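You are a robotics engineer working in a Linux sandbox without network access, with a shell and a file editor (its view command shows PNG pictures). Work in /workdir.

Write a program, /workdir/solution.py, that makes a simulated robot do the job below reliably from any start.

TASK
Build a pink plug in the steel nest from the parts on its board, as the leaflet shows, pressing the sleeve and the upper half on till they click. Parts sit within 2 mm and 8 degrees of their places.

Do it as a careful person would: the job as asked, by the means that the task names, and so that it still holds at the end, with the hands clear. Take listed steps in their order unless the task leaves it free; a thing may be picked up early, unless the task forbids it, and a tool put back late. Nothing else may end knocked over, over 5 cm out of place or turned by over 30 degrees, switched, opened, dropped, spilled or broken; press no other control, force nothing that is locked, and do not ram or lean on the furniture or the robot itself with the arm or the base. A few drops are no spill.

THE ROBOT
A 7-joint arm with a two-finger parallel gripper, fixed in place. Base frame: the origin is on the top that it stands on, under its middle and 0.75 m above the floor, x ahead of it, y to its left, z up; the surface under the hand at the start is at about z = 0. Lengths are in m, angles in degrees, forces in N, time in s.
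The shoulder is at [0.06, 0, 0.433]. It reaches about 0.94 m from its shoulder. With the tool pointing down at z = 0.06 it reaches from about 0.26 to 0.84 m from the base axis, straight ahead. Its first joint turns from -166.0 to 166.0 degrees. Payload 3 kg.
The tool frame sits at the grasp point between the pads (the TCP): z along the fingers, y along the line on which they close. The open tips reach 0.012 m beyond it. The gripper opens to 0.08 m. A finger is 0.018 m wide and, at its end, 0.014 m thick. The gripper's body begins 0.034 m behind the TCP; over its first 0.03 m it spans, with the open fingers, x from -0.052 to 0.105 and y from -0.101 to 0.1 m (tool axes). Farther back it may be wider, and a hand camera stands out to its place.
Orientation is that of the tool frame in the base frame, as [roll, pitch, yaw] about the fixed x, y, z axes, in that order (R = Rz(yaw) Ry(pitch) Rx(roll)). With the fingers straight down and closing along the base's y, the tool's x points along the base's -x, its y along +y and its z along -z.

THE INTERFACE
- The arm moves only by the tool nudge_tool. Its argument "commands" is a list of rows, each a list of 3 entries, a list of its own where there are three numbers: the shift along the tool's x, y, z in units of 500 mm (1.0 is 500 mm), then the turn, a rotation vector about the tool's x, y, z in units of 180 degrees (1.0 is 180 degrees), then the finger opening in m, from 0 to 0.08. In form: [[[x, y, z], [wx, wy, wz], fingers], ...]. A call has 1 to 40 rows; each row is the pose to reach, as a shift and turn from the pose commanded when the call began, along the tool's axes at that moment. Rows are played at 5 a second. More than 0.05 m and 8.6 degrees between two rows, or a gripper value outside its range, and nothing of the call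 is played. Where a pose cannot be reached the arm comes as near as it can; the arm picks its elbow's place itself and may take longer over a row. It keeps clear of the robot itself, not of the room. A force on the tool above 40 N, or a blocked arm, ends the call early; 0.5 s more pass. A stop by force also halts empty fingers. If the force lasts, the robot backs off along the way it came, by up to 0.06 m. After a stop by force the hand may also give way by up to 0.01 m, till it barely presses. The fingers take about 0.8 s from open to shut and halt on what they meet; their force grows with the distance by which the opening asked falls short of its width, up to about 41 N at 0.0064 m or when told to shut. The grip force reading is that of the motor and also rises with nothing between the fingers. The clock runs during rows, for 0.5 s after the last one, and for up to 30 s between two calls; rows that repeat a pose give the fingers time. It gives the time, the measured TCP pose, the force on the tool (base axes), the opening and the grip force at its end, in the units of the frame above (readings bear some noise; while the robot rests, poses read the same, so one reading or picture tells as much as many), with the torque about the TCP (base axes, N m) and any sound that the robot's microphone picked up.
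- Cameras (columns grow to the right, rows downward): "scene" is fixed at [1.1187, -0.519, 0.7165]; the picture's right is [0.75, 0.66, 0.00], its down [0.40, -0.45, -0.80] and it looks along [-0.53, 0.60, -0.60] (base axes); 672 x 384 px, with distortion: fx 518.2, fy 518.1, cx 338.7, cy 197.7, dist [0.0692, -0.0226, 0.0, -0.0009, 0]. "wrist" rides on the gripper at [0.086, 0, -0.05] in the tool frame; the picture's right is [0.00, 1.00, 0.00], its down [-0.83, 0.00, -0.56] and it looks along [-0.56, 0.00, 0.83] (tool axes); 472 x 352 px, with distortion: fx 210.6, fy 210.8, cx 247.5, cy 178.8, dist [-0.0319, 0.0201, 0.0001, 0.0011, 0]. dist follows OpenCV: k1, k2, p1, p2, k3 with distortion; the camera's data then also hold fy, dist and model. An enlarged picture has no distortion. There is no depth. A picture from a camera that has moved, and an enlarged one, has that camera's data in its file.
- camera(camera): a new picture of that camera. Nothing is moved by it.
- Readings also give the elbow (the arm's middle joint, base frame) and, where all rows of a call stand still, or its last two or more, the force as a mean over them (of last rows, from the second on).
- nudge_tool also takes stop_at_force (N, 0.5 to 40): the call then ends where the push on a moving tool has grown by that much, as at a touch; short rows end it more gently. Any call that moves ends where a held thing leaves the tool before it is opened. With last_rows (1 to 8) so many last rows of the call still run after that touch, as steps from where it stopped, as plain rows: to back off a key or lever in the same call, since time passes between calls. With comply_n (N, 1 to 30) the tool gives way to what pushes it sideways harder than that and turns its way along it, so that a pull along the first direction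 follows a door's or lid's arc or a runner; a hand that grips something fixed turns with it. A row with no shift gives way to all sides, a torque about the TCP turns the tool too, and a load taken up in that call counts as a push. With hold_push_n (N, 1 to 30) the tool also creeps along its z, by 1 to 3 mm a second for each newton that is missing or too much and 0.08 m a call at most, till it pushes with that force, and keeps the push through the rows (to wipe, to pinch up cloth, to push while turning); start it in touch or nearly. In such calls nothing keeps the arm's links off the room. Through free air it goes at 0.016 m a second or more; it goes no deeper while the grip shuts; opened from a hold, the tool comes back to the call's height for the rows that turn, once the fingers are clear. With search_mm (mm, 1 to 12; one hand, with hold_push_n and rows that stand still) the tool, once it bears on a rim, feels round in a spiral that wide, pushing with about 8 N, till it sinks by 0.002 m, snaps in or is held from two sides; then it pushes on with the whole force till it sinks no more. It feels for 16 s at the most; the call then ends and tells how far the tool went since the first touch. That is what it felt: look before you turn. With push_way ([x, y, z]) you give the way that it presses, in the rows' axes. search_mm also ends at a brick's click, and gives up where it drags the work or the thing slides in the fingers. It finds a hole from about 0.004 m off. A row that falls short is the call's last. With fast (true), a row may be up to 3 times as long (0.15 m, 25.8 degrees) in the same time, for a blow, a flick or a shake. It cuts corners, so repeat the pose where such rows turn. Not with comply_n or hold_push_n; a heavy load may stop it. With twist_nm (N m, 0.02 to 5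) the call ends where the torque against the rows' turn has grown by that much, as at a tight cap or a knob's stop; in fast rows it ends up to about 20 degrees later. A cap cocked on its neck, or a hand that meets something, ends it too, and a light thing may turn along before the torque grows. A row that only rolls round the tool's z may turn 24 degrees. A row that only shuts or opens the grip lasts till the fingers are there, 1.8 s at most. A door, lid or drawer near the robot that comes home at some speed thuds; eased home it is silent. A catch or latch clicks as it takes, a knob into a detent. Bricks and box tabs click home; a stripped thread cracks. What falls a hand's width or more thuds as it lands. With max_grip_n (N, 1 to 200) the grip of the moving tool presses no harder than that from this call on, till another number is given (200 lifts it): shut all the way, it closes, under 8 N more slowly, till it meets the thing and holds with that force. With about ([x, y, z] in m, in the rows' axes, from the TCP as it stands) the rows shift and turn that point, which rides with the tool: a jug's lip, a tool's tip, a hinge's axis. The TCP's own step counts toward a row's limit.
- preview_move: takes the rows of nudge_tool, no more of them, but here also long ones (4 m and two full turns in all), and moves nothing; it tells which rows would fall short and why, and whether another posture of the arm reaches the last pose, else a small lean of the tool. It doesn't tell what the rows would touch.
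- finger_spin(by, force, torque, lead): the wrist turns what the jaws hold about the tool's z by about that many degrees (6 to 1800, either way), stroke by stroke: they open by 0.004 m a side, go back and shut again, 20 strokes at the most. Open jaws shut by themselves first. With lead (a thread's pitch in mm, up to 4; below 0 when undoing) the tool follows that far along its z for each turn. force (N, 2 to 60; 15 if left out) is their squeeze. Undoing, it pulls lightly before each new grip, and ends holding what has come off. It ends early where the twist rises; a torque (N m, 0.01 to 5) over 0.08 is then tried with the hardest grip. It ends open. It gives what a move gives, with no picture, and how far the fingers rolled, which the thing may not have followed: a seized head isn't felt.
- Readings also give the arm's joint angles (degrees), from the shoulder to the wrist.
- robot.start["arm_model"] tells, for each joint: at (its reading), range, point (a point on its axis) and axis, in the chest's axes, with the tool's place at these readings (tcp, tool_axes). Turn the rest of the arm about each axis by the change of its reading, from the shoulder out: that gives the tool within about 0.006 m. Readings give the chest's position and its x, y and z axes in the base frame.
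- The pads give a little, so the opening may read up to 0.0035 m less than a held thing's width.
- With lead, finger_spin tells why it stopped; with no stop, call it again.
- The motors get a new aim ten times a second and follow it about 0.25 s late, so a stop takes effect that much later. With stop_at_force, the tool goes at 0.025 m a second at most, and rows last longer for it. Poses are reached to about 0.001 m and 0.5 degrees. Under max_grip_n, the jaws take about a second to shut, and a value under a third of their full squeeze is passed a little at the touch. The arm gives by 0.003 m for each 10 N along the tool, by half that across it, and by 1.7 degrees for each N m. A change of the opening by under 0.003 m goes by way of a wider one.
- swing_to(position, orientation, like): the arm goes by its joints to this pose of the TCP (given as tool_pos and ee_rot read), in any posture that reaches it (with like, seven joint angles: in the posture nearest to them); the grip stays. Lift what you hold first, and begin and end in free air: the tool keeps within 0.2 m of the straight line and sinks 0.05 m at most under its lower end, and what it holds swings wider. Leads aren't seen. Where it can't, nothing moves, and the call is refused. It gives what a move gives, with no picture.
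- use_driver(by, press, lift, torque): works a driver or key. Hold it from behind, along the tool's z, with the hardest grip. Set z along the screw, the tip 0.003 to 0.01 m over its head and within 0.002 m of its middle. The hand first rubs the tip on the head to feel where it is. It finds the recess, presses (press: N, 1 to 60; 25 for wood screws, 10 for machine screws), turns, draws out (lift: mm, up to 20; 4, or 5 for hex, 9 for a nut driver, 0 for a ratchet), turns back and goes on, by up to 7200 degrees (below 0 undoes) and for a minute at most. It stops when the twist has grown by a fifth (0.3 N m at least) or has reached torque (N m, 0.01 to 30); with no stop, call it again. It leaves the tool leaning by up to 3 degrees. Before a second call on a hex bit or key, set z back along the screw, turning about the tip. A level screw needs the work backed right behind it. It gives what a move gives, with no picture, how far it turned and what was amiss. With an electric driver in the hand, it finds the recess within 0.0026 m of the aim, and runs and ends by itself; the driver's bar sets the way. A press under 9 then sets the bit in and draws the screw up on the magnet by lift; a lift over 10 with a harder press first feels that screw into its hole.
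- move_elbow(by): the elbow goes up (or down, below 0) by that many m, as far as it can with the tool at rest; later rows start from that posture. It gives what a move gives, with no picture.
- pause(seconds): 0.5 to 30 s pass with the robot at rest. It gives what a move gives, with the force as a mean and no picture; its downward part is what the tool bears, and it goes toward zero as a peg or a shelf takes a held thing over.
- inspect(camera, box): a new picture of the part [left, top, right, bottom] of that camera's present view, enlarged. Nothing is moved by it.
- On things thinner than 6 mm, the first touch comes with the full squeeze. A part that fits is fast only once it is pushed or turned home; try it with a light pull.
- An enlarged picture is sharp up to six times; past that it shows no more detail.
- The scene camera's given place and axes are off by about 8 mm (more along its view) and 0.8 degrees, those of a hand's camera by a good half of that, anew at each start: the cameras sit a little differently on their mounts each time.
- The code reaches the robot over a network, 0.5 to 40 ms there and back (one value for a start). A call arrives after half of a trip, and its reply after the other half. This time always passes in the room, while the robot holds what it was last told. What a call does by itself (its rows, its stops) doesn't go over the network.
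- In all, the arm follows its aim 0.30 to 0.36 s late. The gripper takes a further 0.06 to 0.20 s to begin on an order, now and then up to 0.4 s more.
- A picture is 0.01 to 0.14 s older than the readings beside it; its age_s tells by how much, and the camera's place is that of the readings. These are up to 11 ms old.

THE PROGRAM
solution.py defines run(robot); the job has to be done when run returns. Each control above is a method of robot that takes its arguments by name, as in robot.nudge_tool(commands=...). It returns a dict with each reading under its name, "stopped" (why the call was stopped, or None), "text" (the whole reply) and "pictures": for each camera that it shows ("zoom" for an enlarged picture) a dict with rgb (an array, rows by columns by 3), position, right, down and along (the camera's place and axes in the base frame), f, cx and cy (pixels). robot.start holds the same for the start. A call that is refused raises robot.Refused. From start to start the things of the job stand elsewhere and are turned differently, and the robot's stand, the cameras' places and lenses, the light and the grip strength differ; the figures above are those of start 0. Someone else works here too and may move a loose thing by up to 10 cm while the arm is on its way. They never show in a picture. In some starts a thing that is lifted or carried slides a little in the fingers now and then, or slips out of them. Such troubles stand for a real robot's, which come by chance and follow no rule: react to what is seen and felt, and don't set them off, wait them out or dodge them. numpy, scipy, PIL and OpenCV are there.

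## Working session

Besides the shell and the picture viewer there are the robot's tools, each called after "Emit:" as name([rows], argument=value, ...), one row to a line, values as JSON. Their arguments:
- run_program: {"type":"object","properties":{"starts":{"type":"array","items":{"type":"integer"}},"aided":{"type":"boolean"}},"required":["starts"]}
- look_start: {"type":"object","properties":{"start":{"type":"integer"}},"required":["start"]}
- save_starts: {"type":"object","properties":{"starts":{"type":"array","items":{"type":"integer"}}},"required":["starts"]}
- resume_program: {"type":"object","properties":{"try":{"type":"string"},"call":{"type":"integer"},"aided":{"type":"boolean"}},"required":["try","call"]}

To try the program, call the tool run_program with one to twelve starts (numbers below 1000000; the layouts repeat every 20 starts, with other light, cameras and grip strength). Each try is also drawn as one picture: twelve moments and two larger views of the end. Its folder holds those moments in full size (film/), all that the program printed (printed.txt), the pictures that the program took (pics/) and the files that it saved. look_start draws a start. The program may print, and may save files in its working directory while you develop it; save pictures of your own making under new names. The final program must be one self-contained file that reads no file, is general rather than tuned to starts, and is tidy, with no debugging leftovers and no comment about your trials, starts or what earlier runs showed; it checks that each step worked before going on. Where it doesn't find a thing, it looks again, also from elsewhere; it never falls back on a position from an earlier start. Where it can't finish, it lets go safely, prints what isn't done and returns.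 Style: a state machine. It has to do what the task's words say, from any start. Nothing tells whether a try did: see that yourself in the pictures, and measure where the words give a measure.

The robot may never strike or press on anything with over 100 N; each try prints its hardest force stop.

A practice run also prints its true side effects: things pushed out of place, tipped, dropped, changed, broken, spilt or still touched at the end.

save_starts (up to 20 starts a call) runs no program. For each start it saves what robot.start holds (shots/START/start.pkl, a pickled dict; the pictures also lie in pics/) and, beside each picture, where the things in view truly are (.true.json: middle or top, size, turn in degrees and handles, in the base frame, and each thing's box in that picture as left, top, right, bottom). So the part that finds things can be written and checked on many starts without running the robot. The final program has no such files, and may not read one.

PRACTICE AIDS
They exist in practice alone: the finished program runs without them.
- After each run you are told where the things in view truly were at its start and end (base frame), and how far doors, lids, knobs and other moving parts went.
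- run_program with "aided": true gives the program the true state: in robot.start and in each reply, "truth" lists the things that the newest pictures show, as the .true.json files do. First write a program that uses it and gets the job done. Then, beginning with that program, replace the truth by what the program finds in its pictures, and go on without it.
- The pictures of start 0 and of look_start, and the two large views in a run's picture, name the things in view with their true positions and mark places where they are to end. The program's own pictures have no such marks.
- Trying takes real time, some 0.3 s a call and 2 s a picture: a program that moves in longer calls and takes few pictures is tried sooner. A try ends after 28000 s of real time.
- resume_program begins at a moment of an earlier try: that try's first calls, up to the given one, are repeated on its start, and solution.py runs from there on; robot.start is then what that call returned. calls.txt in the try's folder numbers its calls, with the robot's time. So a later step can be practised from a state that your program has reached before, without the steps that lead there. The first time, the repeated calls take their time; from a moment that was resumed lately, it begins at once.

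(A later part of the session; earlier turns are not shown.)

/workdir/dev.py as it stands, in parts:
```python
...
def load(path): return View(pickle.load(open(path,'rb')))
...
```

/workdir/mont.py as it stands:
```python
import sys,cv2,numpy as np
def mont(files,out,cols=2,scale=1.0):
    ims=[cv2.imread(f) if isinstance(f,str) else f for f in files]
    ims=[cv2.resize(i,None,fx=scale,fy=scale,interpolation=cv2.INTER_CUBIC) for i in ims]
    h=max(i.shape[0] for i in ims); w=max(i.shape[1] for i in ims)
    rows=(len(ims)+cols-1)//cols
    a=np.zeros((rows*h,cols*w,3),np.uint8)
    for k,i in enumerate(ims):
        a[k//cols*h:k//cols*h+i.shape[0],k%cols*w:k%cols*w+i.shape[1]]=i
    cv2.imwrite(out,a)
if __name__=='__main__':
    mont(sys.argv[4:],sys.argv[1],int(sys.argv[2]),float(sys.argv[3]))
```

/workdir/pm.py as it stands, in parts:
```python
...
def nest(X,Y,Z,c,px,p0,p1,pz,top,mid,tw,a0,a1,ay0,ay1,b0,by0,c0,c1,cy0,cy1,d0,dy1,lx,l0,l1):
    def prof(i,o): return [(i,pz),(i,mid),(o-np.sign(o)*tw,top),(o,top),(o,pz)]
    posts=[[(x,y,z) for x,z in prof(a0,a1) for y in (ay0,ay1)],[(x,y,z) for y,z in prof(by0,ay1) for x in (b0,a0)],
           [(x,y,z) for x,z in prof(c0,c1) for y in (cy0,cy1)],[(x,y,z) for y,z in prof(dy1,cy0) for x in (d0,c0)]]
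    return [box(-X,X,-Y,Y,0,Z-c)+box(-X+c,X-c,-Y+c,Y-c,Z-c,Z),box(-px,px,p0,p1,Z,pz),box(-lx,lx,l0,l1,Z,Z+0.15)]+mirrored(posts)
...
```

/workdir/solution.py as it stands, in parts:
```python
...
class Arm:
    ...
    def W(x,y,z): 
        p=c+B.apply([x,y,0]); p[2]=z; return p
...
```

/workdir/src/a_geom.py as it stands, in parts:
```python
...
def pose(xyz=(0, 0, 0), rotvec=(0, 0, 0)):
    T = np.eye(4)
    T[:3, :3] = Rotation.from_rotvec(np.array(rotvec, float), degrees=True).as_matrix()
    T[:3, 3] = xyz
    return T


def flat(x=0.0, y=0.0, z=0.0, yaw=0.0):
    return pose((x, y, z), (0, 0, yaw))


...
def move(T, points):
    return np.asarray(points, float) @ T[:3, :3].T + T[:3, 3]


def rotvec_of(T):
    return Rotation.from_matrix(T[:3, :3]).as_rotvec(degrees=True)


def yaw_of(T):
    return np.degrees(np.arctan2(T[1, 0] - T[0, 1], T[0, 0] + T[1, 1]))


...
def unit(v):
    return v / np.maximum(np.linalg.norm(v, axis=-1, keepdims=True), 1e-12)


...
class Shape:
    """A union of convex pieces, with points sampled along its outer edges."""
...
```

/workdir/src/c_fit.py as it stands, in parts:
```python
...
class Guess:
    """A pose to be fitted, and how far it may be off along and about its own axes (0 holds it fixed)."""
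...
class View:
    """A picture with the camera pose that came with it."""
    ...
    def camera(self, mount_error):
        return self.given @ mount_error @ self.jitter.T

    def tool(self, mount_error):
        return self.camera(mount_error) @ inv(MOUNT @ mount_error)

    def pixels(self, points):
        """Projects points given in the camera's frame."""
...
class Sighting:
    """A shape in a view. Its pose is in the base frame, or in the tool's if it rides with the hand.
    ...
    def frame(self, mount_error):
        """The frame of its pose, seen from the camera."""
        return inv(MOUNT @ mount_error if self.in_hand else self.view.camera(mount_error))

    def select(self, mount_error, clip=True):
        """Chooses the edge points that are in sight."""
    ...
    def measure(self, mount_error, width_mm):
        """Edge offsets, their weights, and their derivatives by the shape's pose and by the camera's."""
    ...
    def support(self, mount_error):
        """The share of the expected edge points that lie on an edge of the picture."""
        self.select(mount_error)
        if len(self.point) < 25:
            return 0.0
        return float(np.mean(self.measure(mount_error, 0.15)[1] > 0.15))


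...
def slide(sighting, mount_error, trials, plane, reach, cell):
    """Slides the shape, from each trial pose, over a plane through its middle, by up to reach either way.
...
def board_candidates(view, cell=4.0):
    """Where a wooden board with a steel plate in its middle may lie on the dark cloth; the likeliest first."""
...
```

View /workdir/v.png

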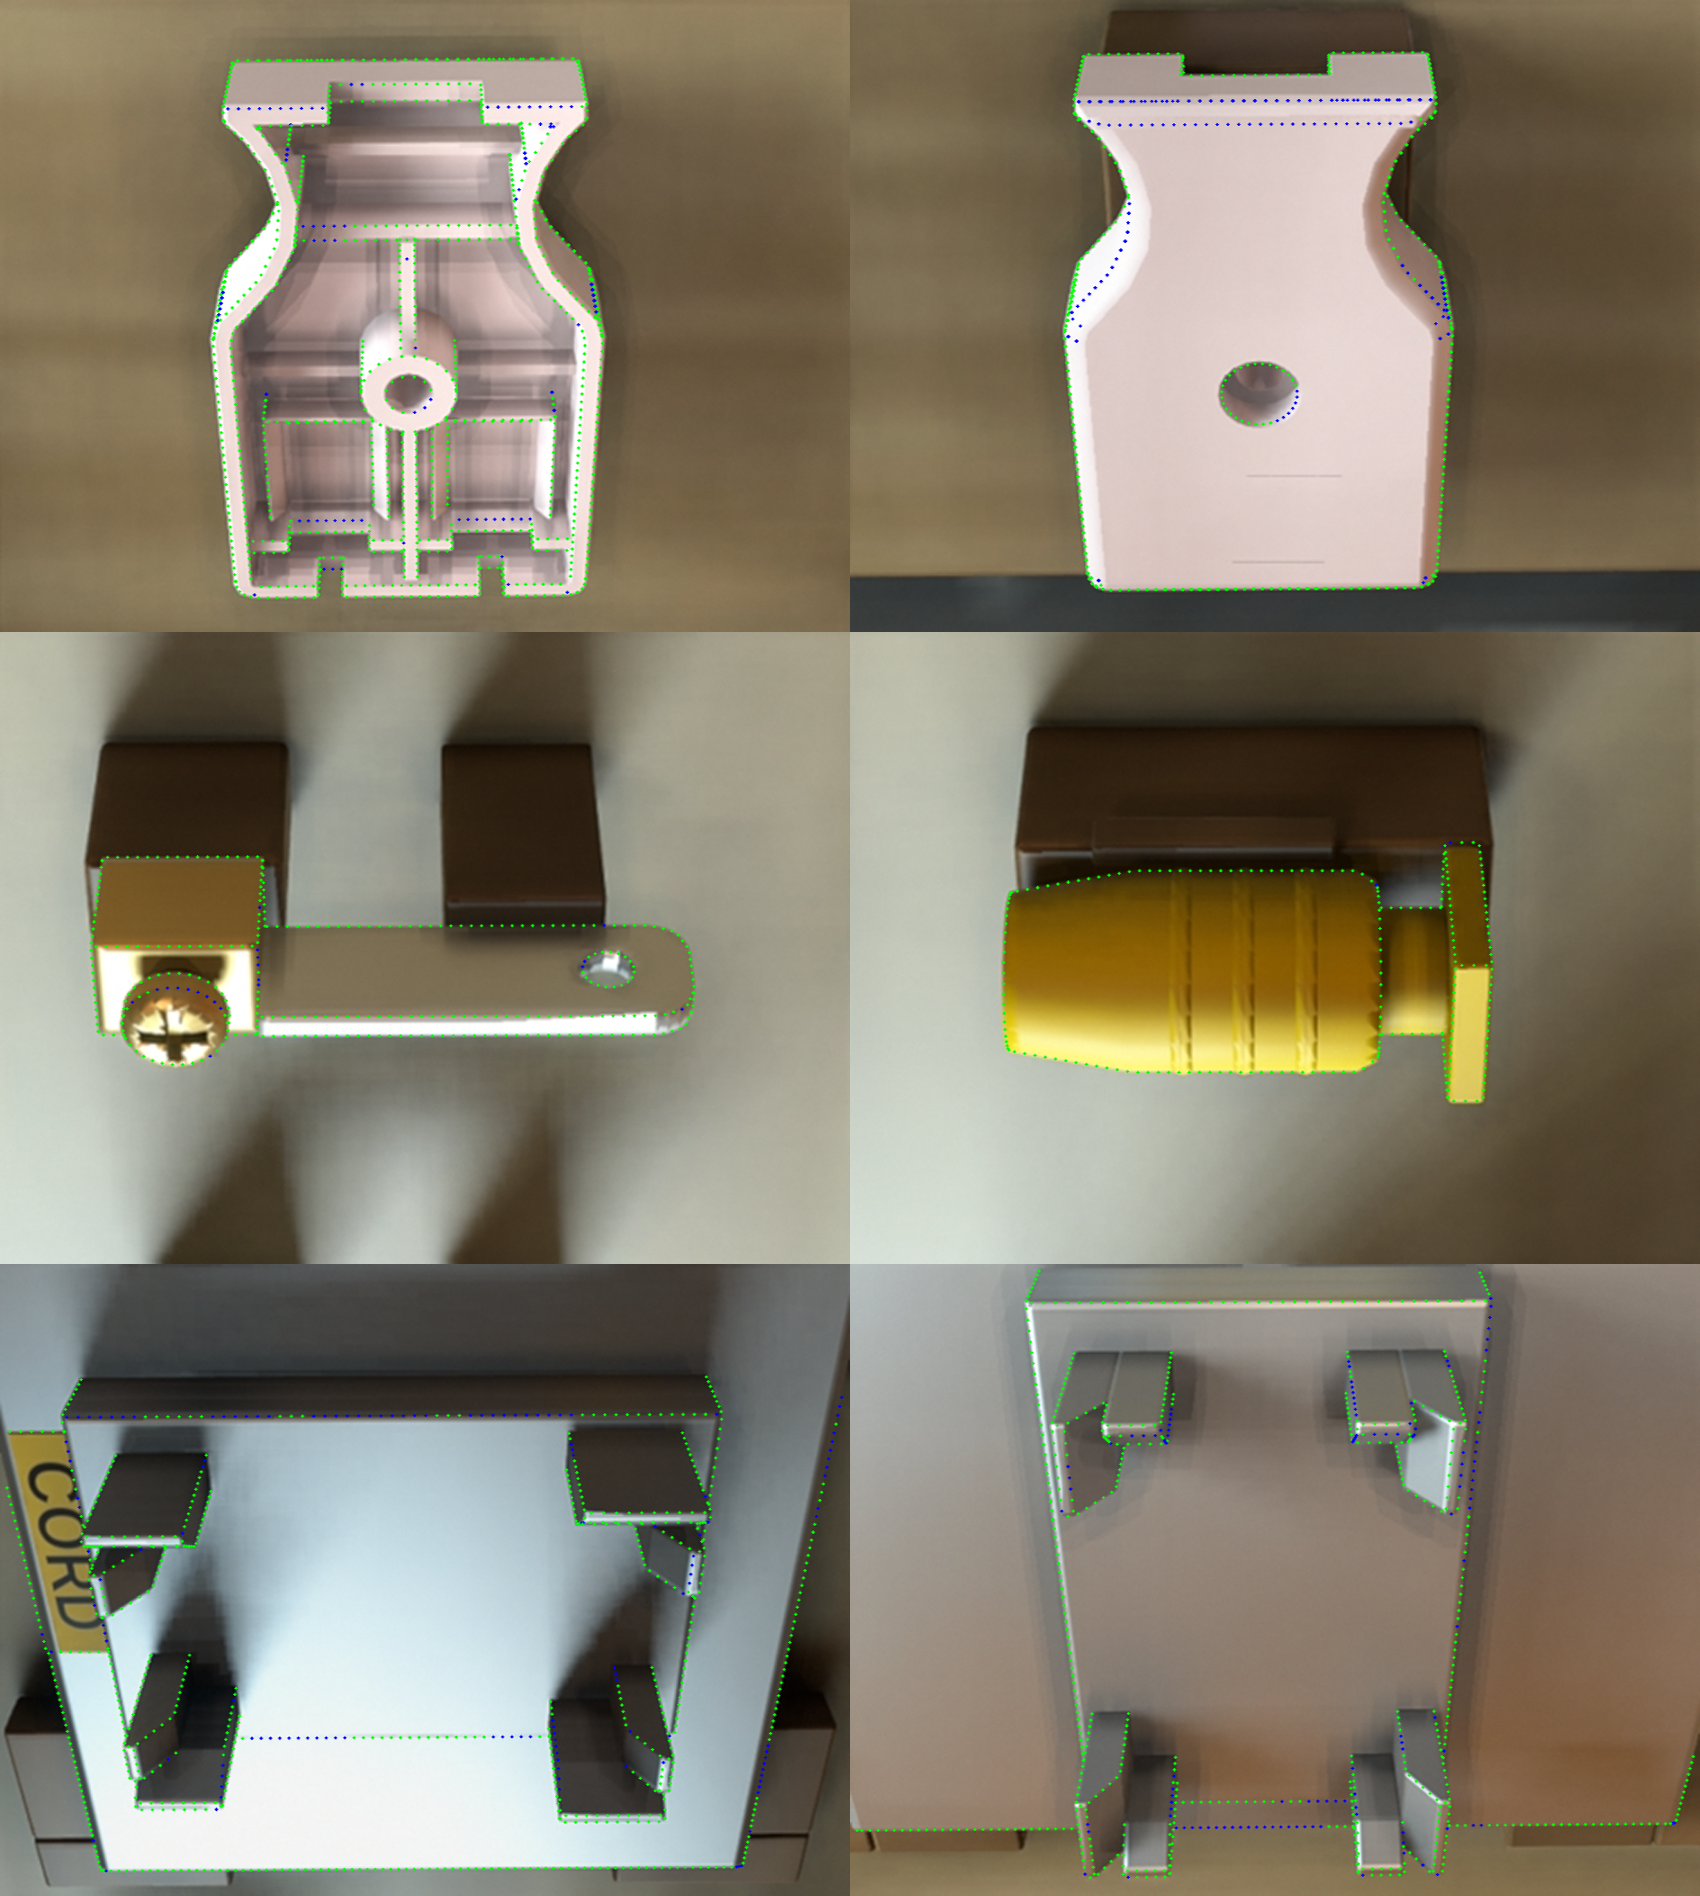

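```bash
cd /workdir && python3 - <<'E'
import pickle,json,numpy as np
for i in (0,2,11,12,13):
    s=pickle.load(open(f'shots/{i}/start.pkl','rb'))
    if i==0:
        print([k for k in s]); print({k:v for k,v in s['pictures']['wrist'].items() if k!='rgb'}); print(s['text'][:1500]); print(s['arm_model'])
    import glob
    t=json.load(open(glob.glob(f'shots/{i}/pics/*scene*.true.json')[0]))
    if i in (0,11): print(json.dumps(t)[:1800])
E
cat runs/005_start11/printed.txt | cut -c1-500; head -30 runs/005_start11/calls.txt | cut -c1-200
```

```text
['stopped', 'text', 't', 'tool_pos', 'ee_rot', 'ft_force', 'moment', 'finger_gap', 'gripper_force', 'joint angles', 'elbow', 'chest position', 'chest axes', 'pictures', 'arm_model']
{'position': array([ 0.3906, -0.0852,  0.3155]), 'right': array([-8.0e-04,  1.0e+00,  1.2e-03]), 'down': array([ 8.276e-01, -1.000e-04,  5.612e-01]), 'along': array([ 0.5612,  0.0015, -0.8276]), 'f': 210.6, 'cx': 247.5, 'cy': 178.8, 'fy': 210.8, 'dist': array([-0.0319,  0.0201,  0.0001,  0.0011,  0.    ]), 'model': 'radial', 'age_s': 0.022}
t: 0.0
tool_pos: [0.4775, -0.0856, 0.2649]
ee_rot: [-180.0, 0.0, 180.0]
ft_force: [0.4, 0.6, 0.4]
moment: [-0.02, -0.01, 0.03]
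finger_gap: 0.0799
gripper_force: 0.1
joint angles: [40.5, -5.4, -53.2, 151.1, -8.1, 32.4, -5.8]
elbow: [0.118, -0.0383, 0.7521]
chest position: [-0.0, 0.0, 0.4329]
chest axes: [[1.0, 0.0, 0.0], [0.0, 1.0, 0.0], [0.0, 0.0, 1.0]]
{'at': [40.52, -5.39, -53.25, 151.07, -8.06, 32.44, -5.79], 'range': [[-164.0, 164.0], [-99.0, 99.0], [-164.0, 164.0], [6.0, 174.0], [-164.0, 164.0], [-33.0, 179.0], [-209.0, 119.0]], 'point': [[0.06, 0.0, 0.0], [0.06, 0.0, 0.0], [0.0374, -0.0193, 0.3146], [0.1177, -0.0376, 0.3193], [0.39, -0.0768, 0.0389], [0.39, -0.0768, 0.0389], [0.4775, -0.0857, -0.0681]], 'axis': [[0.0, 0.0, 1.0], [-0.6497, 0.7602, 0.0], [-0.0715, -0.0611, 0.9956], [0.2177, 0.9731, 0.0753], [0.5334, -0.054, -0.8441], [0.1009, 0.9949, 0.0001], [-0.0003, 0.0001, -1.0]], 'slides': [False, False, False, False, False, False, False], 'tcp': [0.4775, -0.0857, -0.1681], 'tool_axes': [[-1.0, 0.0001, 0.0003], [0.0001, 1.0, 0.0001], [-0.0003, 0.0001, -1.0]]}
{"time_s": 0.0, "things": [{"name": "lower plug half", "centre": [0.345, 0.044, 0.023], "size": [0.028, 0.043, 0.008], "yaw": 0.0, "tilt": 0, "foot_top_z": [0.019, 0.027], "box": [229, 188, 251, 203]}, {"name": "terminal pin", "centre": [0.556, 0.036, 0.024], "size": [0.006, 0.029, 0.01], "yaw": 0.0, "tilt": 0, "foot_top_z": [0.019, 0.029], "box": [300, 235, 312, 246]}, {"name": "terminal pin", "centre": [0.598, 0.036, 0.024], "size": [0.006, 0.029, 0.01], "yaw": 0.0, "tilt": 0, "foot_top_z": [0.019, 0.029], "box": [315, 244, 327, 256]}, {"name": "cord sleeve", "centre": [0.575, 0.105, 0.024], "size": [0.01, 0.023, 0.01], "yaw": 0.0, "tilt": 0, "foot_top_z": [0.019, 0.029], "box": [331, 222, 342, 232]}, {"name": "upper plug half", "centre": [0.345, 0.109, 0.023], "size": [0.028, 0.043, 0.008], "yaw": 0.0, "tilt": 0, "foot_top_z": [0.019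, 0.027], "box": [252, 176, 273, 191]}, {"name": "steel plug nest", "centre": [0.46, 0.07, 0.027], "size": [0.104, 0.084, 0.036], "yaw": 0.0, "tilt": 0, "foot_top_z": [0.009, 0.044], "box": [254, 194, 317, 235]}, {"name": "plug work board", "centre": [0.46, 0.07, 0.011], "size": [0.32, 0.15, 0.022], "yaw": 0.0, "tilt": 0, "foot_top_z": [0.0, 0.022], "box": [210, 175, 363, 274]}]}
{"time_s": 0.0, "things": [{"name": "lower plug half", "centre": [0.169, -0.178, 0.023], "size": [0.028, 0.043, 0.008], "yaw": -45.0, "tilt": 0, "foot_top_z": [0.019, 0.027], "box": [293, 161, 311, 170]}, {"name": "terminal pin", "centre": [0.312, -0.333, 0.024], "size": [0.006, 0.029, 0.01], "yaw": -45.0, "tilt": 0, "foot_top_z": [0.019, 0.029], "box": [329, 203, 340, 210]}, {"name": "terminal pin", "centre": [0.342, -0.362, 0.024], "size": [0.006, 0.029, 0.01], "yaw": -45.0, "tilt": 0, "foot_top_z": [0.019, 0.029], "box": [337, 212, 349, 220]}, {"name": "cord sleeve", "centre": [0.374, -0.297, 0.024], "size": [0.01, 0.023, 0.01], "yaw": -45.0, "tilt": 0, "foot_top_z": [0.019, 0.029], "box": [360, 199, 370, 205]}, {"name": "upper plug half", "centre": [0.215, -0.132, 0.023], "size": [0.028, 0.043, 0.008], "yaw": -45.0, "tilt": 0, "foot_top_z": [0.019, 0.027], "box": [314, 155, 333, 165]}, {"name": "socket box", "centre": [0.631, -0.135, 0.019], "size": [0.069, 0.118, 0.038], "yaw": -17.0, "tilt": 0, "foot_top_z": [0.0, 0.038]}, {"name": "plug pin", "centre": [0.509, -0.034, 0.002], "size": [0.006, 0.029, 0.009], "yaw": -167.0, "tilt": 90, "foot_top_z": [-0.002, 0.007]}, {"name": "plug pin", "centre": [0.505, -0.016, 0.002], "size": [0.006, 0.029, 0.009], "yaw": 36.0, "tilt": 90, "foot_top_z": [-0.002, 0.007]}, {"name": "steel plug nest", "centre": [0.269, -0.24, 0.027], "size": [0.104, 0.084, 0.036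], "yaw": -45.0, "tilt": 0, "foot_top_z": [0.009, 0.044], "box": [306, 171, 354, 201]}, {"name": "plug work board", "centre": [0.269, -0.24, 0.011], "size": [0.32, 0.15, 0.022], "yaw": -45.0, "tilt": 0, "foot_top_z": [0.0, 0.022], "box": [279, 155, 376, 234]}, {"name": "plug cover", "centre": [0.596, -0.032, 0.004], "size": [0.028, 0.043, 0.008], "yaw": 105.0, "tilt": 0, "foo
low 0 would fall short: row 2 (row 2: the arm would meet the robot's body; short by 0.022 m and 0.0 degrees; no clear posture reaches the last pose from here; it does with the tool turned by [11.0, 11.0, 0.0] degrees about the base axes) ['stopped', 'text', 'would fall short', 'truth', 'pictures']
low 90 would fall short: row 1, 2 (row 1: the arm would meet the robot's body; short by 0.01 m and 0.0 degrees; no clear posture reaches the last pose from here) 
low 180 would fall short: row 2 (row 2: the arm would meet the robot's body; short by 0.026 m and 0.0 degrees; no clear posture reaches the last pose from here; it does with the tool turned by [11.0, -11.0, 0.0] degrees about the base axes) 
low -90 would fall short: row 1, 2 (row 1: the arm would meet the robot's body; short by 0.028 m and 35.0 degrees; no clear posture reaches the last pose from here; it does with the tool turned by [21.0, 21.0, 0.0] degrees about the base axes) 
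up 0 would fall short: row 2 (row 2: the arm would meet the robot's body; short by 0.022 m and 0.0 degrees; no clear posture reaches the last pose from here; it does with the tool turned by [0.0, 15.0, 0.0] degrees about the base axes) 
up 90 would fall short: row 2 (row 2: the arm would meet the robot's body; short by 0.037 m and 0.0 degrees; no clear posture reaches the last pose from here; it does with the tool turned by [0.0, 15.0, 0.0] degrees about the base axes) 
up 180 every row is in reach 
up -90 would fall short: row 1, 2 (row 1: the arm would meet the robot's body; short by 0.037 m and 46.0 degrees; no clear posture reaches the last pose from here; it does with the tool turned by [0.0, 15.0, 0.0] degrees about the base axes) 
1 0.9 s nudge_tool
2 2.7 s nudge_tool
3 5.0 s nudge_tool
4 5.0 s preview_move
5 5.0 s preview_move
6 5.0 s preview_move
7 5.1 s preview_move
8 5.1 s preview_move
9 5.1 s preview_move
10 5.1 s preview_move
11 5.1 s preview_move
12 8.1 s nudge_tool
13 9.2 s nudge_tool
14 9.2 s camera
15 12.2 s nudge_tool
16 15.3 s nudge_tool
17 17.5 s nudge_tool
18 17.5 s camera
19 17.5 s inspect
20 17.6 s camera
21 17.6 s inspect
```

```bash
cd /workdir && cat > src/d_arm.py <<'E'
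# ---------------------------------------------------------------- the arm and its hand camera


class Trouble(Exception):
    """A step did not work."""


class Arm:
    """Moves the tool to poses in the base frame and takes enlarged pictures with the hand camera."""

    def __init__(self, robot):
        self.robot = robot
        self.lens = View(robot.start["pictures"]["wrist"])
        self.mount = Guess(np.eye(4), (5, 5, 5, 0.6, 0.6, 0.6))
        self.opening = 80.0
        self.offsets = []
        self.read(robot.start)

    def read(self, reply):
        self.reading = pose(1000 * np.array(reply["tool_pos"]))
        self.reading[:3, :3] = Rotation.from_euler("xyz", reply["ee_rot"], degrees=True).as_matrix()
        self.gap = 1000 * reply["finger_gap"]
        self.force = np.array(reply.get("mean force", reply["ft_force"]))
        self.reply = reply

    @property
    def T(self):
        """The tool's pose, in the frame that the hand camera's places are given in."""
        return pose(np.mean(self.offsets[-12:], 0) if self.offsets else (0, 0, 0)) @ self.reading

    @property
    def M(self):
        return self.mount.T

    def rows(self, poses, start):
        steps = [inv(start) @ T for T in poses]
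        return [[list(T[:3, 3] / 500), list(rotvec_of(T) / 180), self.opening / 1000] for T in steps]

    def play(self, poses, **options):
        start = self.T
        self.read(self.robot.nudge_tool(commands=self.rows(poses, start), **options))

    def go(self, *targets, step=30.0, still=1, **options):
        poses = [self.T]
        for target in targets:
            poses += between(poses[-1], target, step)
        self.play(poses[1:] + poses[-1:] * still, **options)

    def grip(self, opening, **options):
        self.opening = float(opening)
        self.play([self.T] * 3, **options)

    def look(self, point, radius):
        """An enlarged picture of the ball with this radius round the point."""
        seen = move(inv(self.T @ MOUNT @ self.M), point)
        size = self.lens.size
        half = size / 2 * np.clip(2 * radius * self.lens.focal[0] / max(seen[2], 1) / size[1], 1 / 6, 0.98)
        middle = np.clip(self.lens.pixels(seen), half, size - half)
        box = [int(round(v)) for v in (*(middle - half), *(middle + half))]
        view = View(self.robot.inspect(camera="wrist", box=box)["pictures"]["zoom"])
        self.offsets.append((view.given @ inv(MOUNT))[:3, 3] - self.reading[:3, 3])
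        return view


def between(start, end, step):
    """Poses on the straight way to the end, near enough to each other to be rows."""
    shift, turn = end[:3, 3] - start[:3, 3], rotvec_of(end @ inv(start))
    count = int(np.ceil(max(np.linalg.norm(shift) / step, np.linalg.norm(turn) / 8, 1)))
    return [pose(start[:3, 3] + s * shift, s * turn) @ pose(-start[:3, 3]) @ start for s in np.arange(1, count + 1) / count]
E
cat > src/x_exp.py <<'E'
import pickle
np.set_printoptions(suppress=True,linewidth=200)
def show(T): return np.round(np.r_[T[:3,3],rotvec_of(T)],2)
N=[0]
def overlay(name,sights,mount,scale=2):
    v=sights[0].view
    im=cv2.resize((v.rgb[:,:,::-1]*255).astype(np.uint8),None,fx=scale,fy=scale,interpolation=cv2.INTER_CUBIC)
    for s in sights:
        s.select(mount)
        if len(s.point)<5: continue
        uv=v.pixels(move(s.frame(mount)@s.guess.T,s.point))
        off,w,_,_=s.measure(mount,0.15)
        for p,k in zip(uv,w):
            cv2.circle(im,tuple(((p+0.5)*scale*16-8).astype(int)),18,(0,255,0) if k>0.15 else (255,0,0),-1,cv2.LINE_AA,4)
    N[0]+=1
    cv2.putText(im,f'{N[0]} {name}',(5,25),0,0.8,(0,0,255),2)
    cv2.imwrite(f'o{N[0]:03d}_{name}.jpg',im)
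DOWN=FLIP
def finger_poses(gap): return [flat(0,s*gap/2,0,90-90*s) for s in (1,-1)]
def facing(T,shape,eye):
    c=move(T,shape.middle); z=unit(eye-c); x=unit(np.cross(z,(0.3,0.9,0.1)))
    P=pose(c); P[:3,:3]=np.c_[x,np.cross(z,x),z]; return P
def level(T,shape): return pose(move(T,shape.middle))
def spun(T,shape,yaws):
    c=level(T,shape); return [c@flat(yaw=y)@inv(c)@T for y in yaws]
class Job:
    def __init__(s,robot):
        s.robot=robot; s.arm=Arm(robot)
    def fingers(s,view):
        return [(FINGER,view.tool(s.arm.M)@F) for F in finger_poses(s.arm.gap)]
    def find(s):
        a=s.arm
        c=sorted(board_candidates(View(s.robot.start['pictures']['scene']))[:1],key=lambda f:-f[0])
        B=c[0][1]; az=np.degrees(np.arctan2(B[1,3],B[0,3]))
        yaw=az+(yaw_of(B)-az+90)%180-90
        B=flat(*B[:3,3],yaw)
        up=a.T; up[2,3]=max(up[2,3],305)
        a.go(up,B@flat(0,0,296)@DOWN,still=2)
        v=a.look(B[:3,3],100)
        sg=Sighting(v,NEST,Guess(B))
        f=slide(sg,a.M,spun(B,NEST,[y+k for y in range(-8,9,2) for k in (0,180)]),B@flat(z=14),50,1.0)
        print([(round(x,2),round(yaw_of(T))) for x,T in f[:4]])
        s.nest=Guess(f[0][1],(5,5,3,0.2,0.2,3)); sg.guess=s.nest
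        fit([sg],Guess(a.M),(2,1,0.5)); print('nest',show(s.nest.T),sg.support(a.M)); overlay('nest',[sg],a.M)
        sights=[sg]
        a.opening=30
        for yaw in (0,-90,90):
            if yaw==90: a.go(s.nest.T@flat(0,0,80,0)@DOWN,still=0)
            a.go(s.nest.T@flat(0,0,80,yaw)@flat(20)@DOWN,still=2)
            if yaw==0:
                v=a.look(move(a.T,(0,0,0)),28)
                fs=[Sighting(v,FINGER,Guess(F),True,[(FINGER,v.tool(a.M)@G)]) for F,G in zip(finger_poses(a.gap),finger_poses(a.gap)[::-1])]
                PAIR=Shape([move(F,p) for F in finger_poses(a.gap) for p in FINGER.pieces])
                sg=Sighting(v,PAIR,Guess(np.eye(4)),True)
                f=slide(sg,a.M,[np.eye(4)],facing(np.eye(4),PAIR,MOUNT[:3,3]),14,0.3)
                print('fingers',f[0][0],show(f[0][1]))
                a.mount.T=inv(MOUNT)@inv(f[0][1])@MOUNT@a.M
                fit([sg],a.mount,(1.2,0.8,0.5,0.3,0.15)); print('mount',show(a.M),sg.support(a.M)); overlay('fing',[sg],a.M)
                sights.append(sg)
            v=a.look(move(s.nest.T,(0,0,25)),40)
            sg=Sighting(v,NEST,s.nest,hiders=s.fingers(v))
            f=slide(sg,a.M,spun(s.nest.T,NEST,(-1.5,0,1.5)),s.nest.T@flat(z=25),12,0.5)
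            g=Guess(f[0][1],(2,2,2,0.3,0.3,1)); fit([Sighting(v,NEST,g,hiders=sg.hiders)],Guess(a.M),(1,0.5,0.3))
            cam=v.given@a.M
            v.jitter.T=inv(cam)@s.nest.T@inv(g.T)@cam
            sights.append(sg)
            s.nest.prior=s.nest.T.copy()
            fit(sights[1:],a.mount,(0.5,0.3,0.15),jitter=True)
            print(yaw,round(f[0][0],2),'mount',show(a.M),'nest',show(s.nest.T),round(sg.support(a.M),2)); overlay('nest',[sg],a.M)
        print([show(x.view.jitter.T) for x in sights])
    def locate(s,name,shape,T,reach):
        a=s.arm
        v=a.look(move(T,shape.middle),24+reach)
        sg=Sighting(v,shape,Guess(T),hiders=s.fingers(v))
        if reach:
            f=slide(sg,a.M,spun(T,shape,range(-9,10,3)),level(T,shape),reach,0.4); T=f[0][1]
        sg.guess=Guess(T,(2,2,0.2,0,0,3)); fit([sg],Guess(a.M)); overlay(name,[sg],a.M)
        print(name,'at',show(inv(s.nest.T)@sg.guess.T),round(sg.support(a.M),2))
        return sg.guess.T
    def pick(s,name,shape,home,grasp,width,force,turn=np.eye(4)):
        a=s.arm
        T=s.nest.T@home
        a.opening=width+10
        G=T@grasp
        high=lambda P,z=80: pose((0,0,z-P[2,3]))@P
        a.go(high(a.T),high(G),pose((0,0,25))@G,still=2)
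        T=s.locate(name,shape,T,8)
        a.go(pose((0,0,8))@T@grasp,step=10,still=2)
        T=s.locate(name,shape,T,0)
        a.go(T@grasp,step=4,still=2)
        print(' pre',show(inv(T@grasp)@a.T),a.force)
        a.grip(0,max_grip_n=force); print(' grip',a.gap,a.reply['gripper_force'],a.force)
        held=inv(a.T)@T
        a.go(pose((0,0,10))@a.T,step=4,still=0)
        a.go(high(a.T),still=2); print(' lifted',a.gap,a.reply['gripper_force'],a.force)
        v=a.look(move(a.T@held,shape.middle),24)
        sg=Sighting(v,shape,Guess(held,(1,1,1,3,3,3)),True,s.fingers(v)); fit([sg],Guess(a.M)); overlay(name+'_held',[sg],a.M)
        print(' held',show(inv(held)@sg.guess.T),round(sg.support(a.M),2))
        s.held=sg.guess.T
    def align(s,name,shape,tshape,target,seat,lift,hiders=()):
        a=s.arm
        for i in range(4):
            v=a.look(move(a.T@s.held,shape.middle)-(0,0,lift/2),26+lift/3)
            sg=Sighting(v,shape,Guess(s.held,(0.5,0.5,0.5,1,1,1)),True,s.fingers(v)+list(hiders))
            st=Sighting(v,tshape,Guess(target,(1,1,0.2,0,0,1)),False,s.fingers(v)+[(shape,v.tool(a.M)@s.held)]+list(hiders))
            fit([sg,st],Guess(a.M)); s.held=sg.guess.T
            P=v.tool(a.M)@s.held; W=pose((0,0,lift))@st.guess.T@seat
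            E=inv(W)@P
            print(' align',lift,show(E),round(sg.support(a.M),2),round(st.support(a.M),2),'held',show(s.held),'F',a.force); overlay(name+'_al',[sg,st],a.M)
            if np.linalg.norm(E[:2,3])<0.12 and np.linalg.norm(rotvec_of(E))<0.5: break
            a.go(W@inv(P)@a.T,still=2)
        return E
    def descend(s,depth,step,limit):
        a=s.arm; z=a.T[2,3]
        a.go(pose((0,0,-depth))@a.T,step=step,still=2,stop_at_force=limit)
        print(' down',depth,round(z-a.T[2,3],2),a.force,a.reply['stopped'],{k:v for k,v in a.reply.items() if 'sound' in k or 'hear' in k})
    def carry(s,W,lift):
        a=s.arm; G=W@inv(s.held)
        a.go(pose((0,0,80-G[2,3]))@G,pose((0,0,lift))@G,still=2)
    def release(s,width):
        a=s.arm
        a.grip(width+6); a.go(pose((0,0,10))@a.T,step=5,still=0); a.go(pose((0,0,15))@a.T,still=2)
def run(robot):
    j=Job(robot); a=j.arm
    j.find()
    seat=flat(0,-1.52,NEST_FLOOR)
    j.pick('low',LOWER,flat(-115,-26.7,10),flat(0,4,1.5+TIP,90)@DOWN,27.3,20)
    j.carry(j.nest.T@seat,17); j.align('low',LOWER,NEST,j.nest.T,seat,17)
    j.descend(14,2,5); j.align('low',LOWER,NEST,j.nest.T,seat,3,[(NEST,j.nest.T)][:0]); j.descend(4,0.5,3); j.release(27.3)
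    L=j.locate('low',LOWER,j.nest.T@seat,0)
    for x,side in ((96,1),(96,-1))[:1]:
        j.pick('pin',PIN,flat(x,-34.7,10),flat(0,0.2,4.5+TIP,0)@DOWN,29,15)
        seat=flat(side*POCKET_X,22.2,2.1)
        j.carry(L@seat,10); j.align('pin',PIN,LOWER,L,seat,10,[(NEST,j.nest.T)])
        j.descend(5.5,2,4); j.align('pin',PIN,LOWER,L,seat,4.5,[(NEST,j.nest.T)])
        j.descend(4,0.4,2.5); j.release(29)
        j.locate('pin',PIN,L@seat,0)
E
cat > build.sh <<'E'
#!/bin/bash
cd /workdir; out=solution.py; : > $out
for f in "$@"; do cat src/$f.py >> $out; echo >> $out; done
python3 -m py_compile $out
E
chmod +x build.sh; ./build.sh a_geom b_models c_fit d_arm x_exp
```

```text
(no output)
```

Emit:
run_program(starts=[0])

```text
start 0: the program ran to its end; ended at 84 s after 74 calls; force stops 0; side effects: none; picture: runs/006_start0/film.png
truly, at the start (base frame, m): lower plug half middle [0.345, 0.044, 0.023], turned 0.0 degrees; terminal pin middle [0.556, 0.036, 0.024], turned 0.0 degrees; terminal pin middle [0.598, 0.036, 0.024], turned 0.0 degrees; cord sleeve middle [0.575, 0.105, 0.024], turned 0.0 degrees; upper plug half middle [0.345, 0.109, 0.023], turned 0.0 degrees; steel plug nest middle [0.46, 0.07, 0.027], turned 0.0 degrees; plug work board middle [0.46, 0.07, 0.011], turned 0.0 degrees
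truly, at the end (base frame, m): lower plug half middle [0.46, 0.068, 0.035], turned 0.0 degrees; terminal pin middle [0.466, 0.091, 0.038], turned 1.0 degrees; terminal pin middle [0.598, 0.036, 0.024], turned 0.0 degrees; cord sleeve middle [0.575, 0.105, 0.024], turned 0.0 degrees; steel plug nest middle [0.46, 0.07, 0.027], turned 0.0 degrees; plug work board middle [0.46, 0.07, 0.011], turned 0.0 degrees; plug pin middle [0.484, 0.386, 0.002], turned -122.0 degrees; plug pin middle [0.468, 0.396, 0.002], turned 81.0 degrees; yellow screwdriver middle [0.395, 0.404, 0.008], turned 4.0 degrees; socket box middle [0.642, 0.4, 0.019], turned 28.0 degrees; plug leaflet middle [0.856, 0.171, 0.133], turned -1.0 degrees
   14.17  126.92 -127.06    0.4 ] F [-0.06 -0.06  0.  ]
 down 14 13.7 [ 0.32  0.05 -0.31] None {}
 align 3 [-0.36 -0.02 -0.16 -0.26  0.07  0.22] 0.83 0.86 held [   3.39   -0.02   14.2   126.79 -127.      0.18] F [ 0.32  0.05 -0.31]
 align 3 [-0.32  0.05 -0.21  0.09  0.33 -0.28] 0.82 0.89 held [   3.35   -0.02   14.22  126.8  -127.      0.11] F [ 0.17 -0.12 -0.05]
 align 3 [ 0.27  0.22  0.71  0.08 -0.36 -0.3 ] 0.83 0.84 held [   3.33   -0.01   14.24  126.81 -127.      0.19] F [-0.23 -1.21 -0.27]
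 align 3 [ 0.18  0.24 -0.44 -0.3   0.01  0.22] 0.82 0.89 held [   3.33   -0.02   14.23  126.8  -127.01    0.12] F [-0.14 -0.22  0.19]
 down 4 2.9 [ 0.  -0.6  0.9] stopped in row 9: the force on the tool changed by as much as was asked; the commanded pose now lies on the row's line, as far along as the tool got {}
low at [-0.38 -1.79 21.85  0.   -0.    0.13] 0.83
pin at [ 95.57 -34.97   9.98   0.    -0.     0.26] 0.93
pin at [ 95.55 -34.92   9.87   0.    -0.     0.22] 0.92
 pre [-0.02  0.23 -0.27  0.01 -0.12  0.05] [ 0.27 -0.2  -0.15]
 grip 28.299999999999997 12.6 [-0.12  0.   -0.11]
 lifted 28.299999999999997 12.5 [-0.44  0.09  0.15]
 held [ 0.44  0.29  0.06  0.76 -1.01 -0.17] 0.9
 align 10 [-1.01 -0.65  0.91  0.29  0.88 -0.33] 0.92 0.75 held [ -0.43  -0.14  16.89  -0.48 179.45  -1.59] F [ 0.03 -0.11 -0.68]
 align 10 [ 0.61 -0.83 -0.23 -0.26 -0.12  0.35] 0.92 0.77 held [ -0.46  -0.14  17.01  -0.34 179.49  -1.34] F [ 0.12 -0.14  0.12]
 align 10 [-0.73  0.75 -0.19  0.24  0.32 -0.37] 0.88 0.77 held [ -0.48  -0.16  16.95  -0.56 179.6   -1.57] F [-0.4  -0.22 -0.24]
 align 10 [-0.13 -0.03 -0.32 -0.29  0.1   0.19] 0.94 0.71 held [ -0.49  -0.17  17.01  -0.5  179.69  -1.34] F [ 0.02  0.04 -0.33]
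 down 5.5 5.6 [ 0.17  0.17 -0.32] None {}
 align 4.5 [ 1.43  0.05  0.18  0.1  -0.34  0.08] 0.91 0.66 held [ -0.56  -0.13  17.06  -0.36 179.63  -1.39] F [ 0.17  0.17 -0.32]
 align 4.5 [-0.17  0.18  0.44  0.07 -0.44  0.26] 0.91 0.66 held [ -0.63  -0.14  17.09  -0.04 179.55  -1.38] F [ 0.15 -0.1  -0.1 ]
 align 4.5 [-0.04  0.23  0.3   0.22  0.17 -0.12] 0.92 0.67 held [ -0.69  -0.14  17.13   0.14 179.44  -1.51] F [-0.24  0.09 -0.02]
 align 4.5 [-0.13  0.18 -0.79  0.25  0.11 -0.02] 0.94 0.67 held [ -0.73  -0.15  17.15   0.3  179.37  -1.58] F [ 0.29 -0.16 -0.06]
 down 4 2.2 [-0.3  0.6  0.8] stopped in row 10: the force on the tool changed by as much as was asked; the commanded pose now lies on the row's line, as far along as the tool got {}
pin at [ 6.2  20.24 23.89  0.   -0.    0.17] 0.81
```

```bash
cd /workdir && head -32 runs/006_start0/printed.txt; ls runs/006_start0; cd runs/006_start0; python3 ../../mont.py ../../v.png 3 0.65 o001* o002* o003* o008* o009* o016* o020* o024* o028*
```

```text
[(0.43, 0), (0.4, -2), (0.39, 2), (0.34, 180)]
nest [464.35  67.56   4.21   0.    -0.06   0.07] 0.8965201465201466
fingers 0.1876855492591858 [-0.85 -1.09 -1.61 -0.   -0.   -0.  ]
mount [ 0.84 -2.55 -2.55  0.15  0.47  0.06] 0.8766603415559773
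0 0.31 mount [ 0.52 -2.53 -2.59  0.18  0.64  0.02] nest [460.69  70.41   7.71  -0.12  -0.1    0.11] 0.77
-90 0.37 mount [ 0.83 -2.92 -2.66 -0.02  0.51  0.11] nest [459.67  70.75   9.04   0.07   0.04   0.09] 0.89
90 0.33 mount [ 0.85 -2.83 -2.75  0.05  0.46  0.06] nest [459.47  70.79   9.1    0.11   0.12   0.13] 0.86
[array([0., 0., 0., 0., 0., 0.]), array([0., 0., 0., 0., 0., 0.]), array([ 0.05, -0.1 , -0.03,  0.01,  0.01, -0.  ]), array([ 0.03,  0.02, -0.01, -0.01,  0.  , -0.  ]), array([-0.07, -0.02, -0.03,  0.  , -0.01,  0.  ])]
low at [-115.21  -26.41    9.86   -0.     -0.      0.01] 0.9
low at [-115.28  -26.33    9.82   -0.     -0.      0.02] 0.88
 pre [ 0.67 -0.36 -0.34  0.02 -0.09 -0.35] [-0.27  0.32 -0.08]
 grip 27.3 19.5 [ 0.01 -0.04  0.41]
 lifted 27.3 19.7 [-0.37 -0.05  0.24]
 held [ 0.39  0.12 -0.19 -0.32  0.44  0.41] 0.91
 align 17 [ 0.06 -0.38 -0.26 -0.11  0.07  0.16] 0.89 0.88 held [   3.39   -0.01   14.21  126.89 -127.05    0.38] F [ 0.17  0.   -0.28]
 align 17 [ 0.03 -0.44 -0.22 -0.08  0.05  0.15] 0.89 0.86 held [   3.45   -0.03   14.19  126.93 -127.07    0.4 ] F [-0.04  0.07  0.06]
 align 17 [-0.64  0.24  0.77  0.27 -0.34 -0.33] 0.9 0.86 held [   3.47   -0.03   14.17  126.93 -127.07    0.37] F [ 0.09 -0.04  0.15]
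 align 17 [ 0.76  0.17 -0.29 -0.06  0.06  0.16] 0.9 0.83 held [   3.47   -0.03   14.17  126.92 -127.06    0.4 ] F [-0.06 -0.06  0.  ]
 down 14 13.7 [ 0.32  0.05 -0.31] None {}
 align 3 [-0.36 -0.02 -0.16 -0.26  0.07  0.22] 0.83 0.86 held [   3.39   -0.02   14.2   126.79 -127.      0.18] F [ 0.32  0.05 -0.31]
 align 3 [-0.32  0.05 -0.21  0.09  0.33 -0.28] 0.82 0.89 held [   3.35   -0.02   14.22  126.8  -127.      0.11] F [ 0.17 -0.12 -0.05]
 align 3 [ 0.27  0.22  0.71  0.08 -0.36 -0.3 ] 0.83 0.84 held [   3.33   -0.01   14.24  126.81 -127.      0.19] F [-0.23 -1.21 -0.27]
 align 3 [ 0.18  0.24 -0.44 -0.3   0.01  0.22] 0.82 0.89 held [   3.33   -0.02   14.23  126.8  -127.01    0.12] F [-0.14 -0.22  0.19]
 down 4 2.9 [ 0.  -0.6  0.9] stopped in row 9: the force on the tool changed by as much as was asked; the commanded pose now lies on the row's line, as far along as the tool got {}
low at [-0.38 -1.79 21.85  0.   -0.    0.13] 0.83
pin at [ 95.57 -34.97   9.98   0.    -0.     0.26] 0.93
pin at [ 95.55 -34.92   9.87   0.    -0.     0.22] 0.92
 pre [-0.02  0.23 -0.27  0.01 -0.12  0.05] [ 0.27 -0.2  -0.15]
 grip 28.299999999999997 12.6 [-0.12  0.   -0.11]
 lifted 28.299999999999997 12.5 [-0.44  0.09  0.15]
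 held [ 0.44  0.29  0.06  0.76 -1.01 -0.17] 0.9
 align 10 [-1.01 -0.65  0.91  0.29  0.88 -0.33] 0.92 0.75 held [ -0.43  -0.14  16.89  -0.48 179.45  -1.59] F [ 0.03 -0.11 -0.68]
calls.txt
film
film.png
o001_nest.jpg
o002_fing.jpg
o003_nest.jpg
o004_nest.jpg
o005_nest.jpg
o006_low.jpg
o007_low.jpg
o008_low_held.jpg
o009_low_al.jpg
o010_low_al.jpg
o011_low_al.jpg
o012_low_al.jpg
o013_low_al.jpg
o014_low_al.jpg
o015_low_al.jpg
o016_low_al.jpg
o017_low.jpg
o018_pin.jpg
o019_pin.jpg
o020_pin_held.jpg
o021_pin_al.jpg
o022_pin_al.jpg
o023_pin_al.jpg
o024_pin_al.jpg
o025_pin_al.jpg
o026_pin_al.jpg
o027_pin_al.jpg
o028_pin_al.jpg
o029_pin.jpg
pics
printed.txt
solution.py
```

View /workdir/v.png

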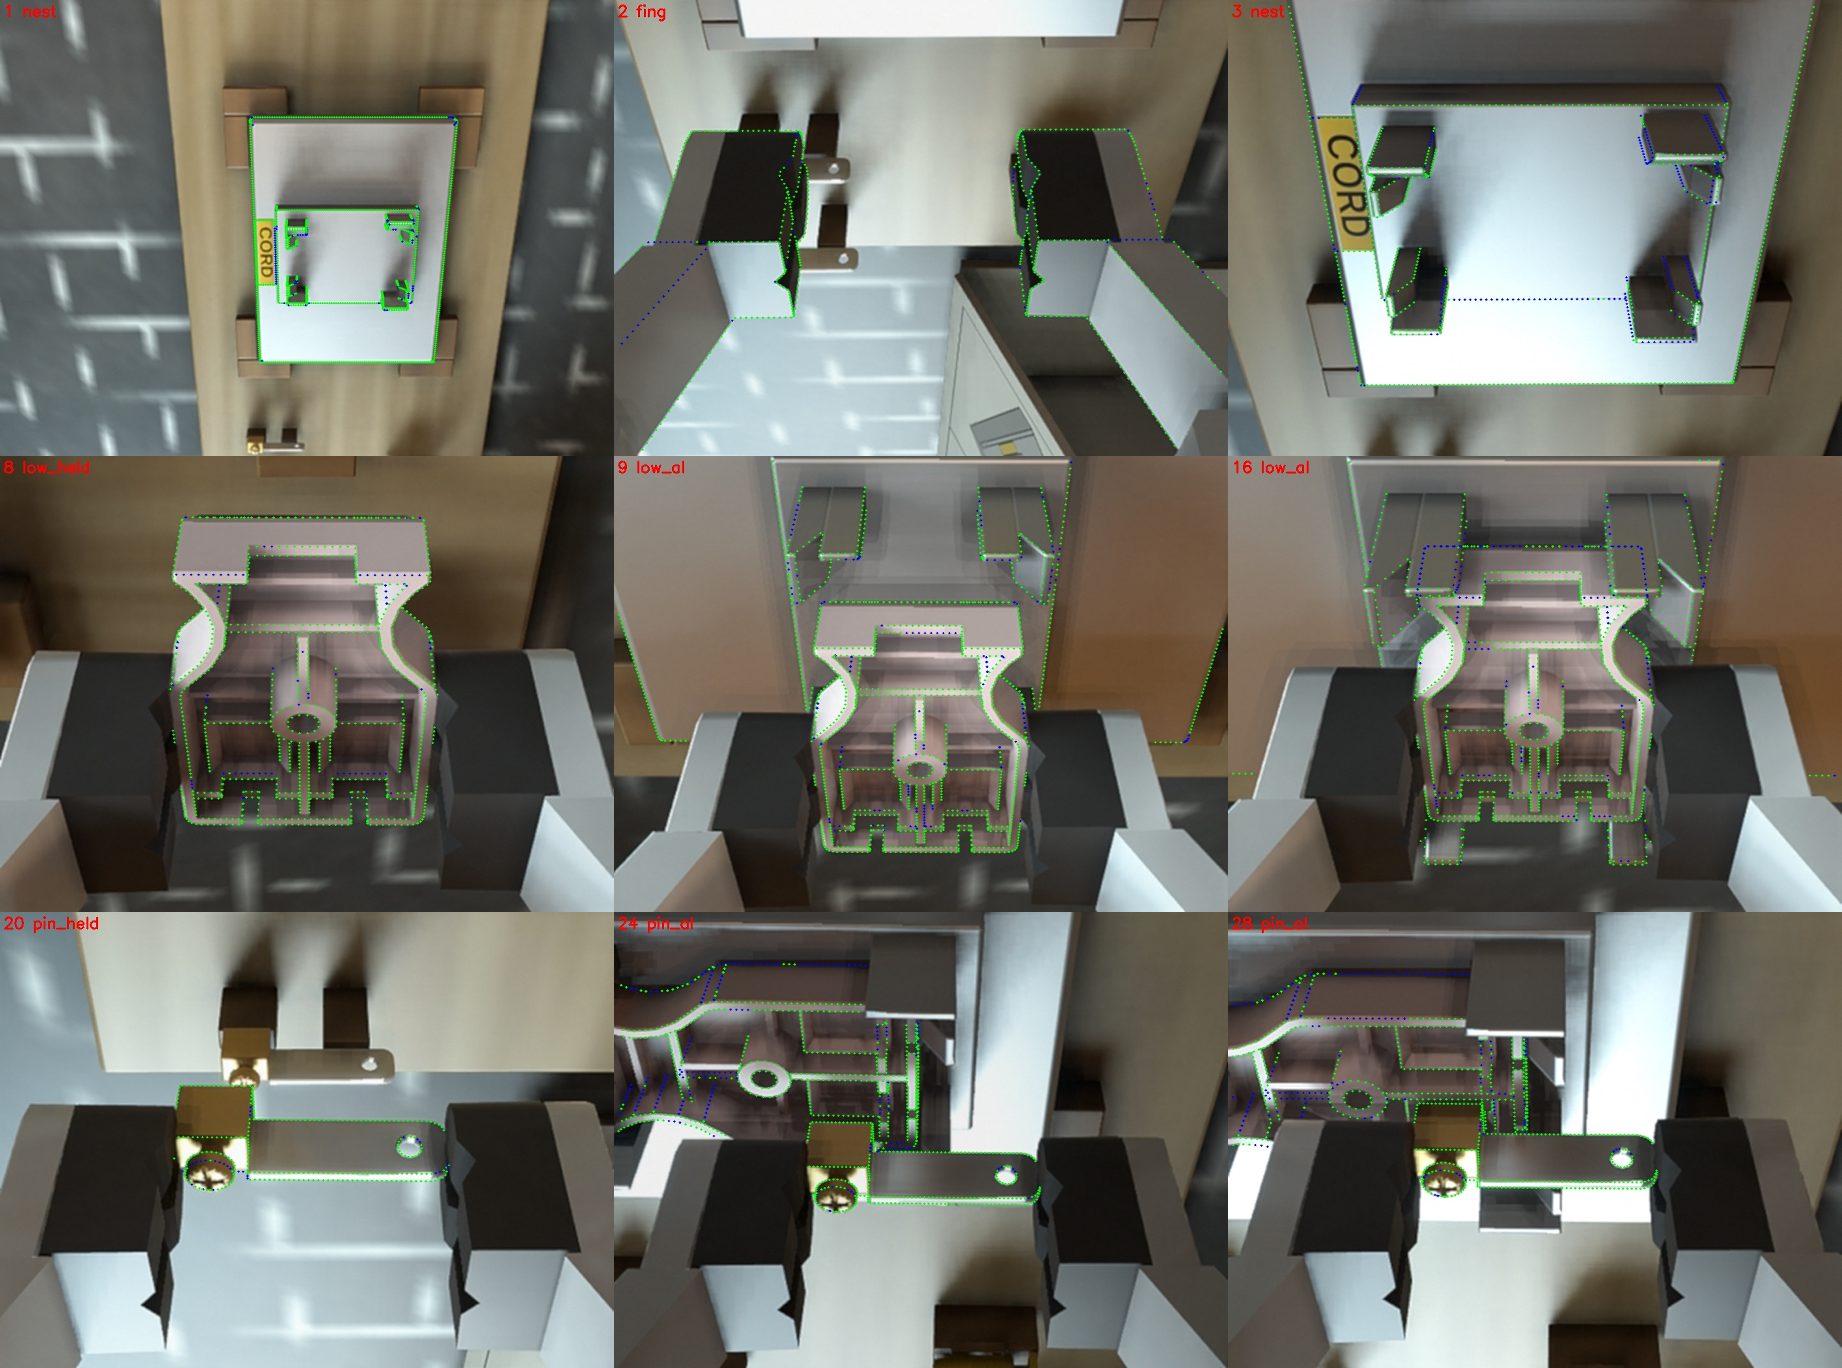

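```bash
cd /workdir && cat > src/x_small.py <<'E'
np.set_printoptions(suppress=True,linewidth=200)
def show(T): return np.round(np.r_[T[:3,3],rotvec_of(T)],2)
def run(robot):
    a=Arm(robot)
    a.go(flat(460,70,300)@FLIP,flat(460,70,90)@FLIP,still=3)
    T0=a.T; C=[np.eye(4)]
    def step(path,still,tag):
        # path in base-frame offsets from the present command
        Ps=[pose(p)@T0@inv(T0) for p in path]
        rows=[[list(np.array(p)*(-1,1,-1)/500),[0,0,0],0.08] for p in path]; rows+=rows[-1:]*still
        a.read(robot.nudge_tool(commands=rows)); C[0]=pose(path[-1])@C[0]
        E=a.T[:3,3]-T0[:3,3]-C[0][:3,3]
        print(tag,'cmd',np.round(C[0][:3,3],2),'err',np.round(E,2),np.round(rotvec_of(a.T@inv(T0)),2),a.reply['joint angles'])
    for k in range(4): step([(0,0,0)],4,'still')
    for ax in range(3):
        e=np.eye(3)[ax]
        for s in (1,)*6+(-1,)*8+(1,1): step([e*0.3*s],2,'xyz'[ax])
    for dx,dy in ((0,0),(0,0),(0,0),(0.3,0),(0.3,0),(-0.3,0),(-0.3,0.3),(0,0.3),(0,-0.6)):
        step([(dx,dy,4),(dx,dy,4),(dx,dy,2),(dx,dy,0)],2,'hop')
    for k in range(8): step([(0,0,-1)],2,'down')
    for k in range(3): step([(0,0,0)],10,'still')
E
./build.sh a_geom b_models c_fit d_arm x_small
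```

```text
(no output)
```

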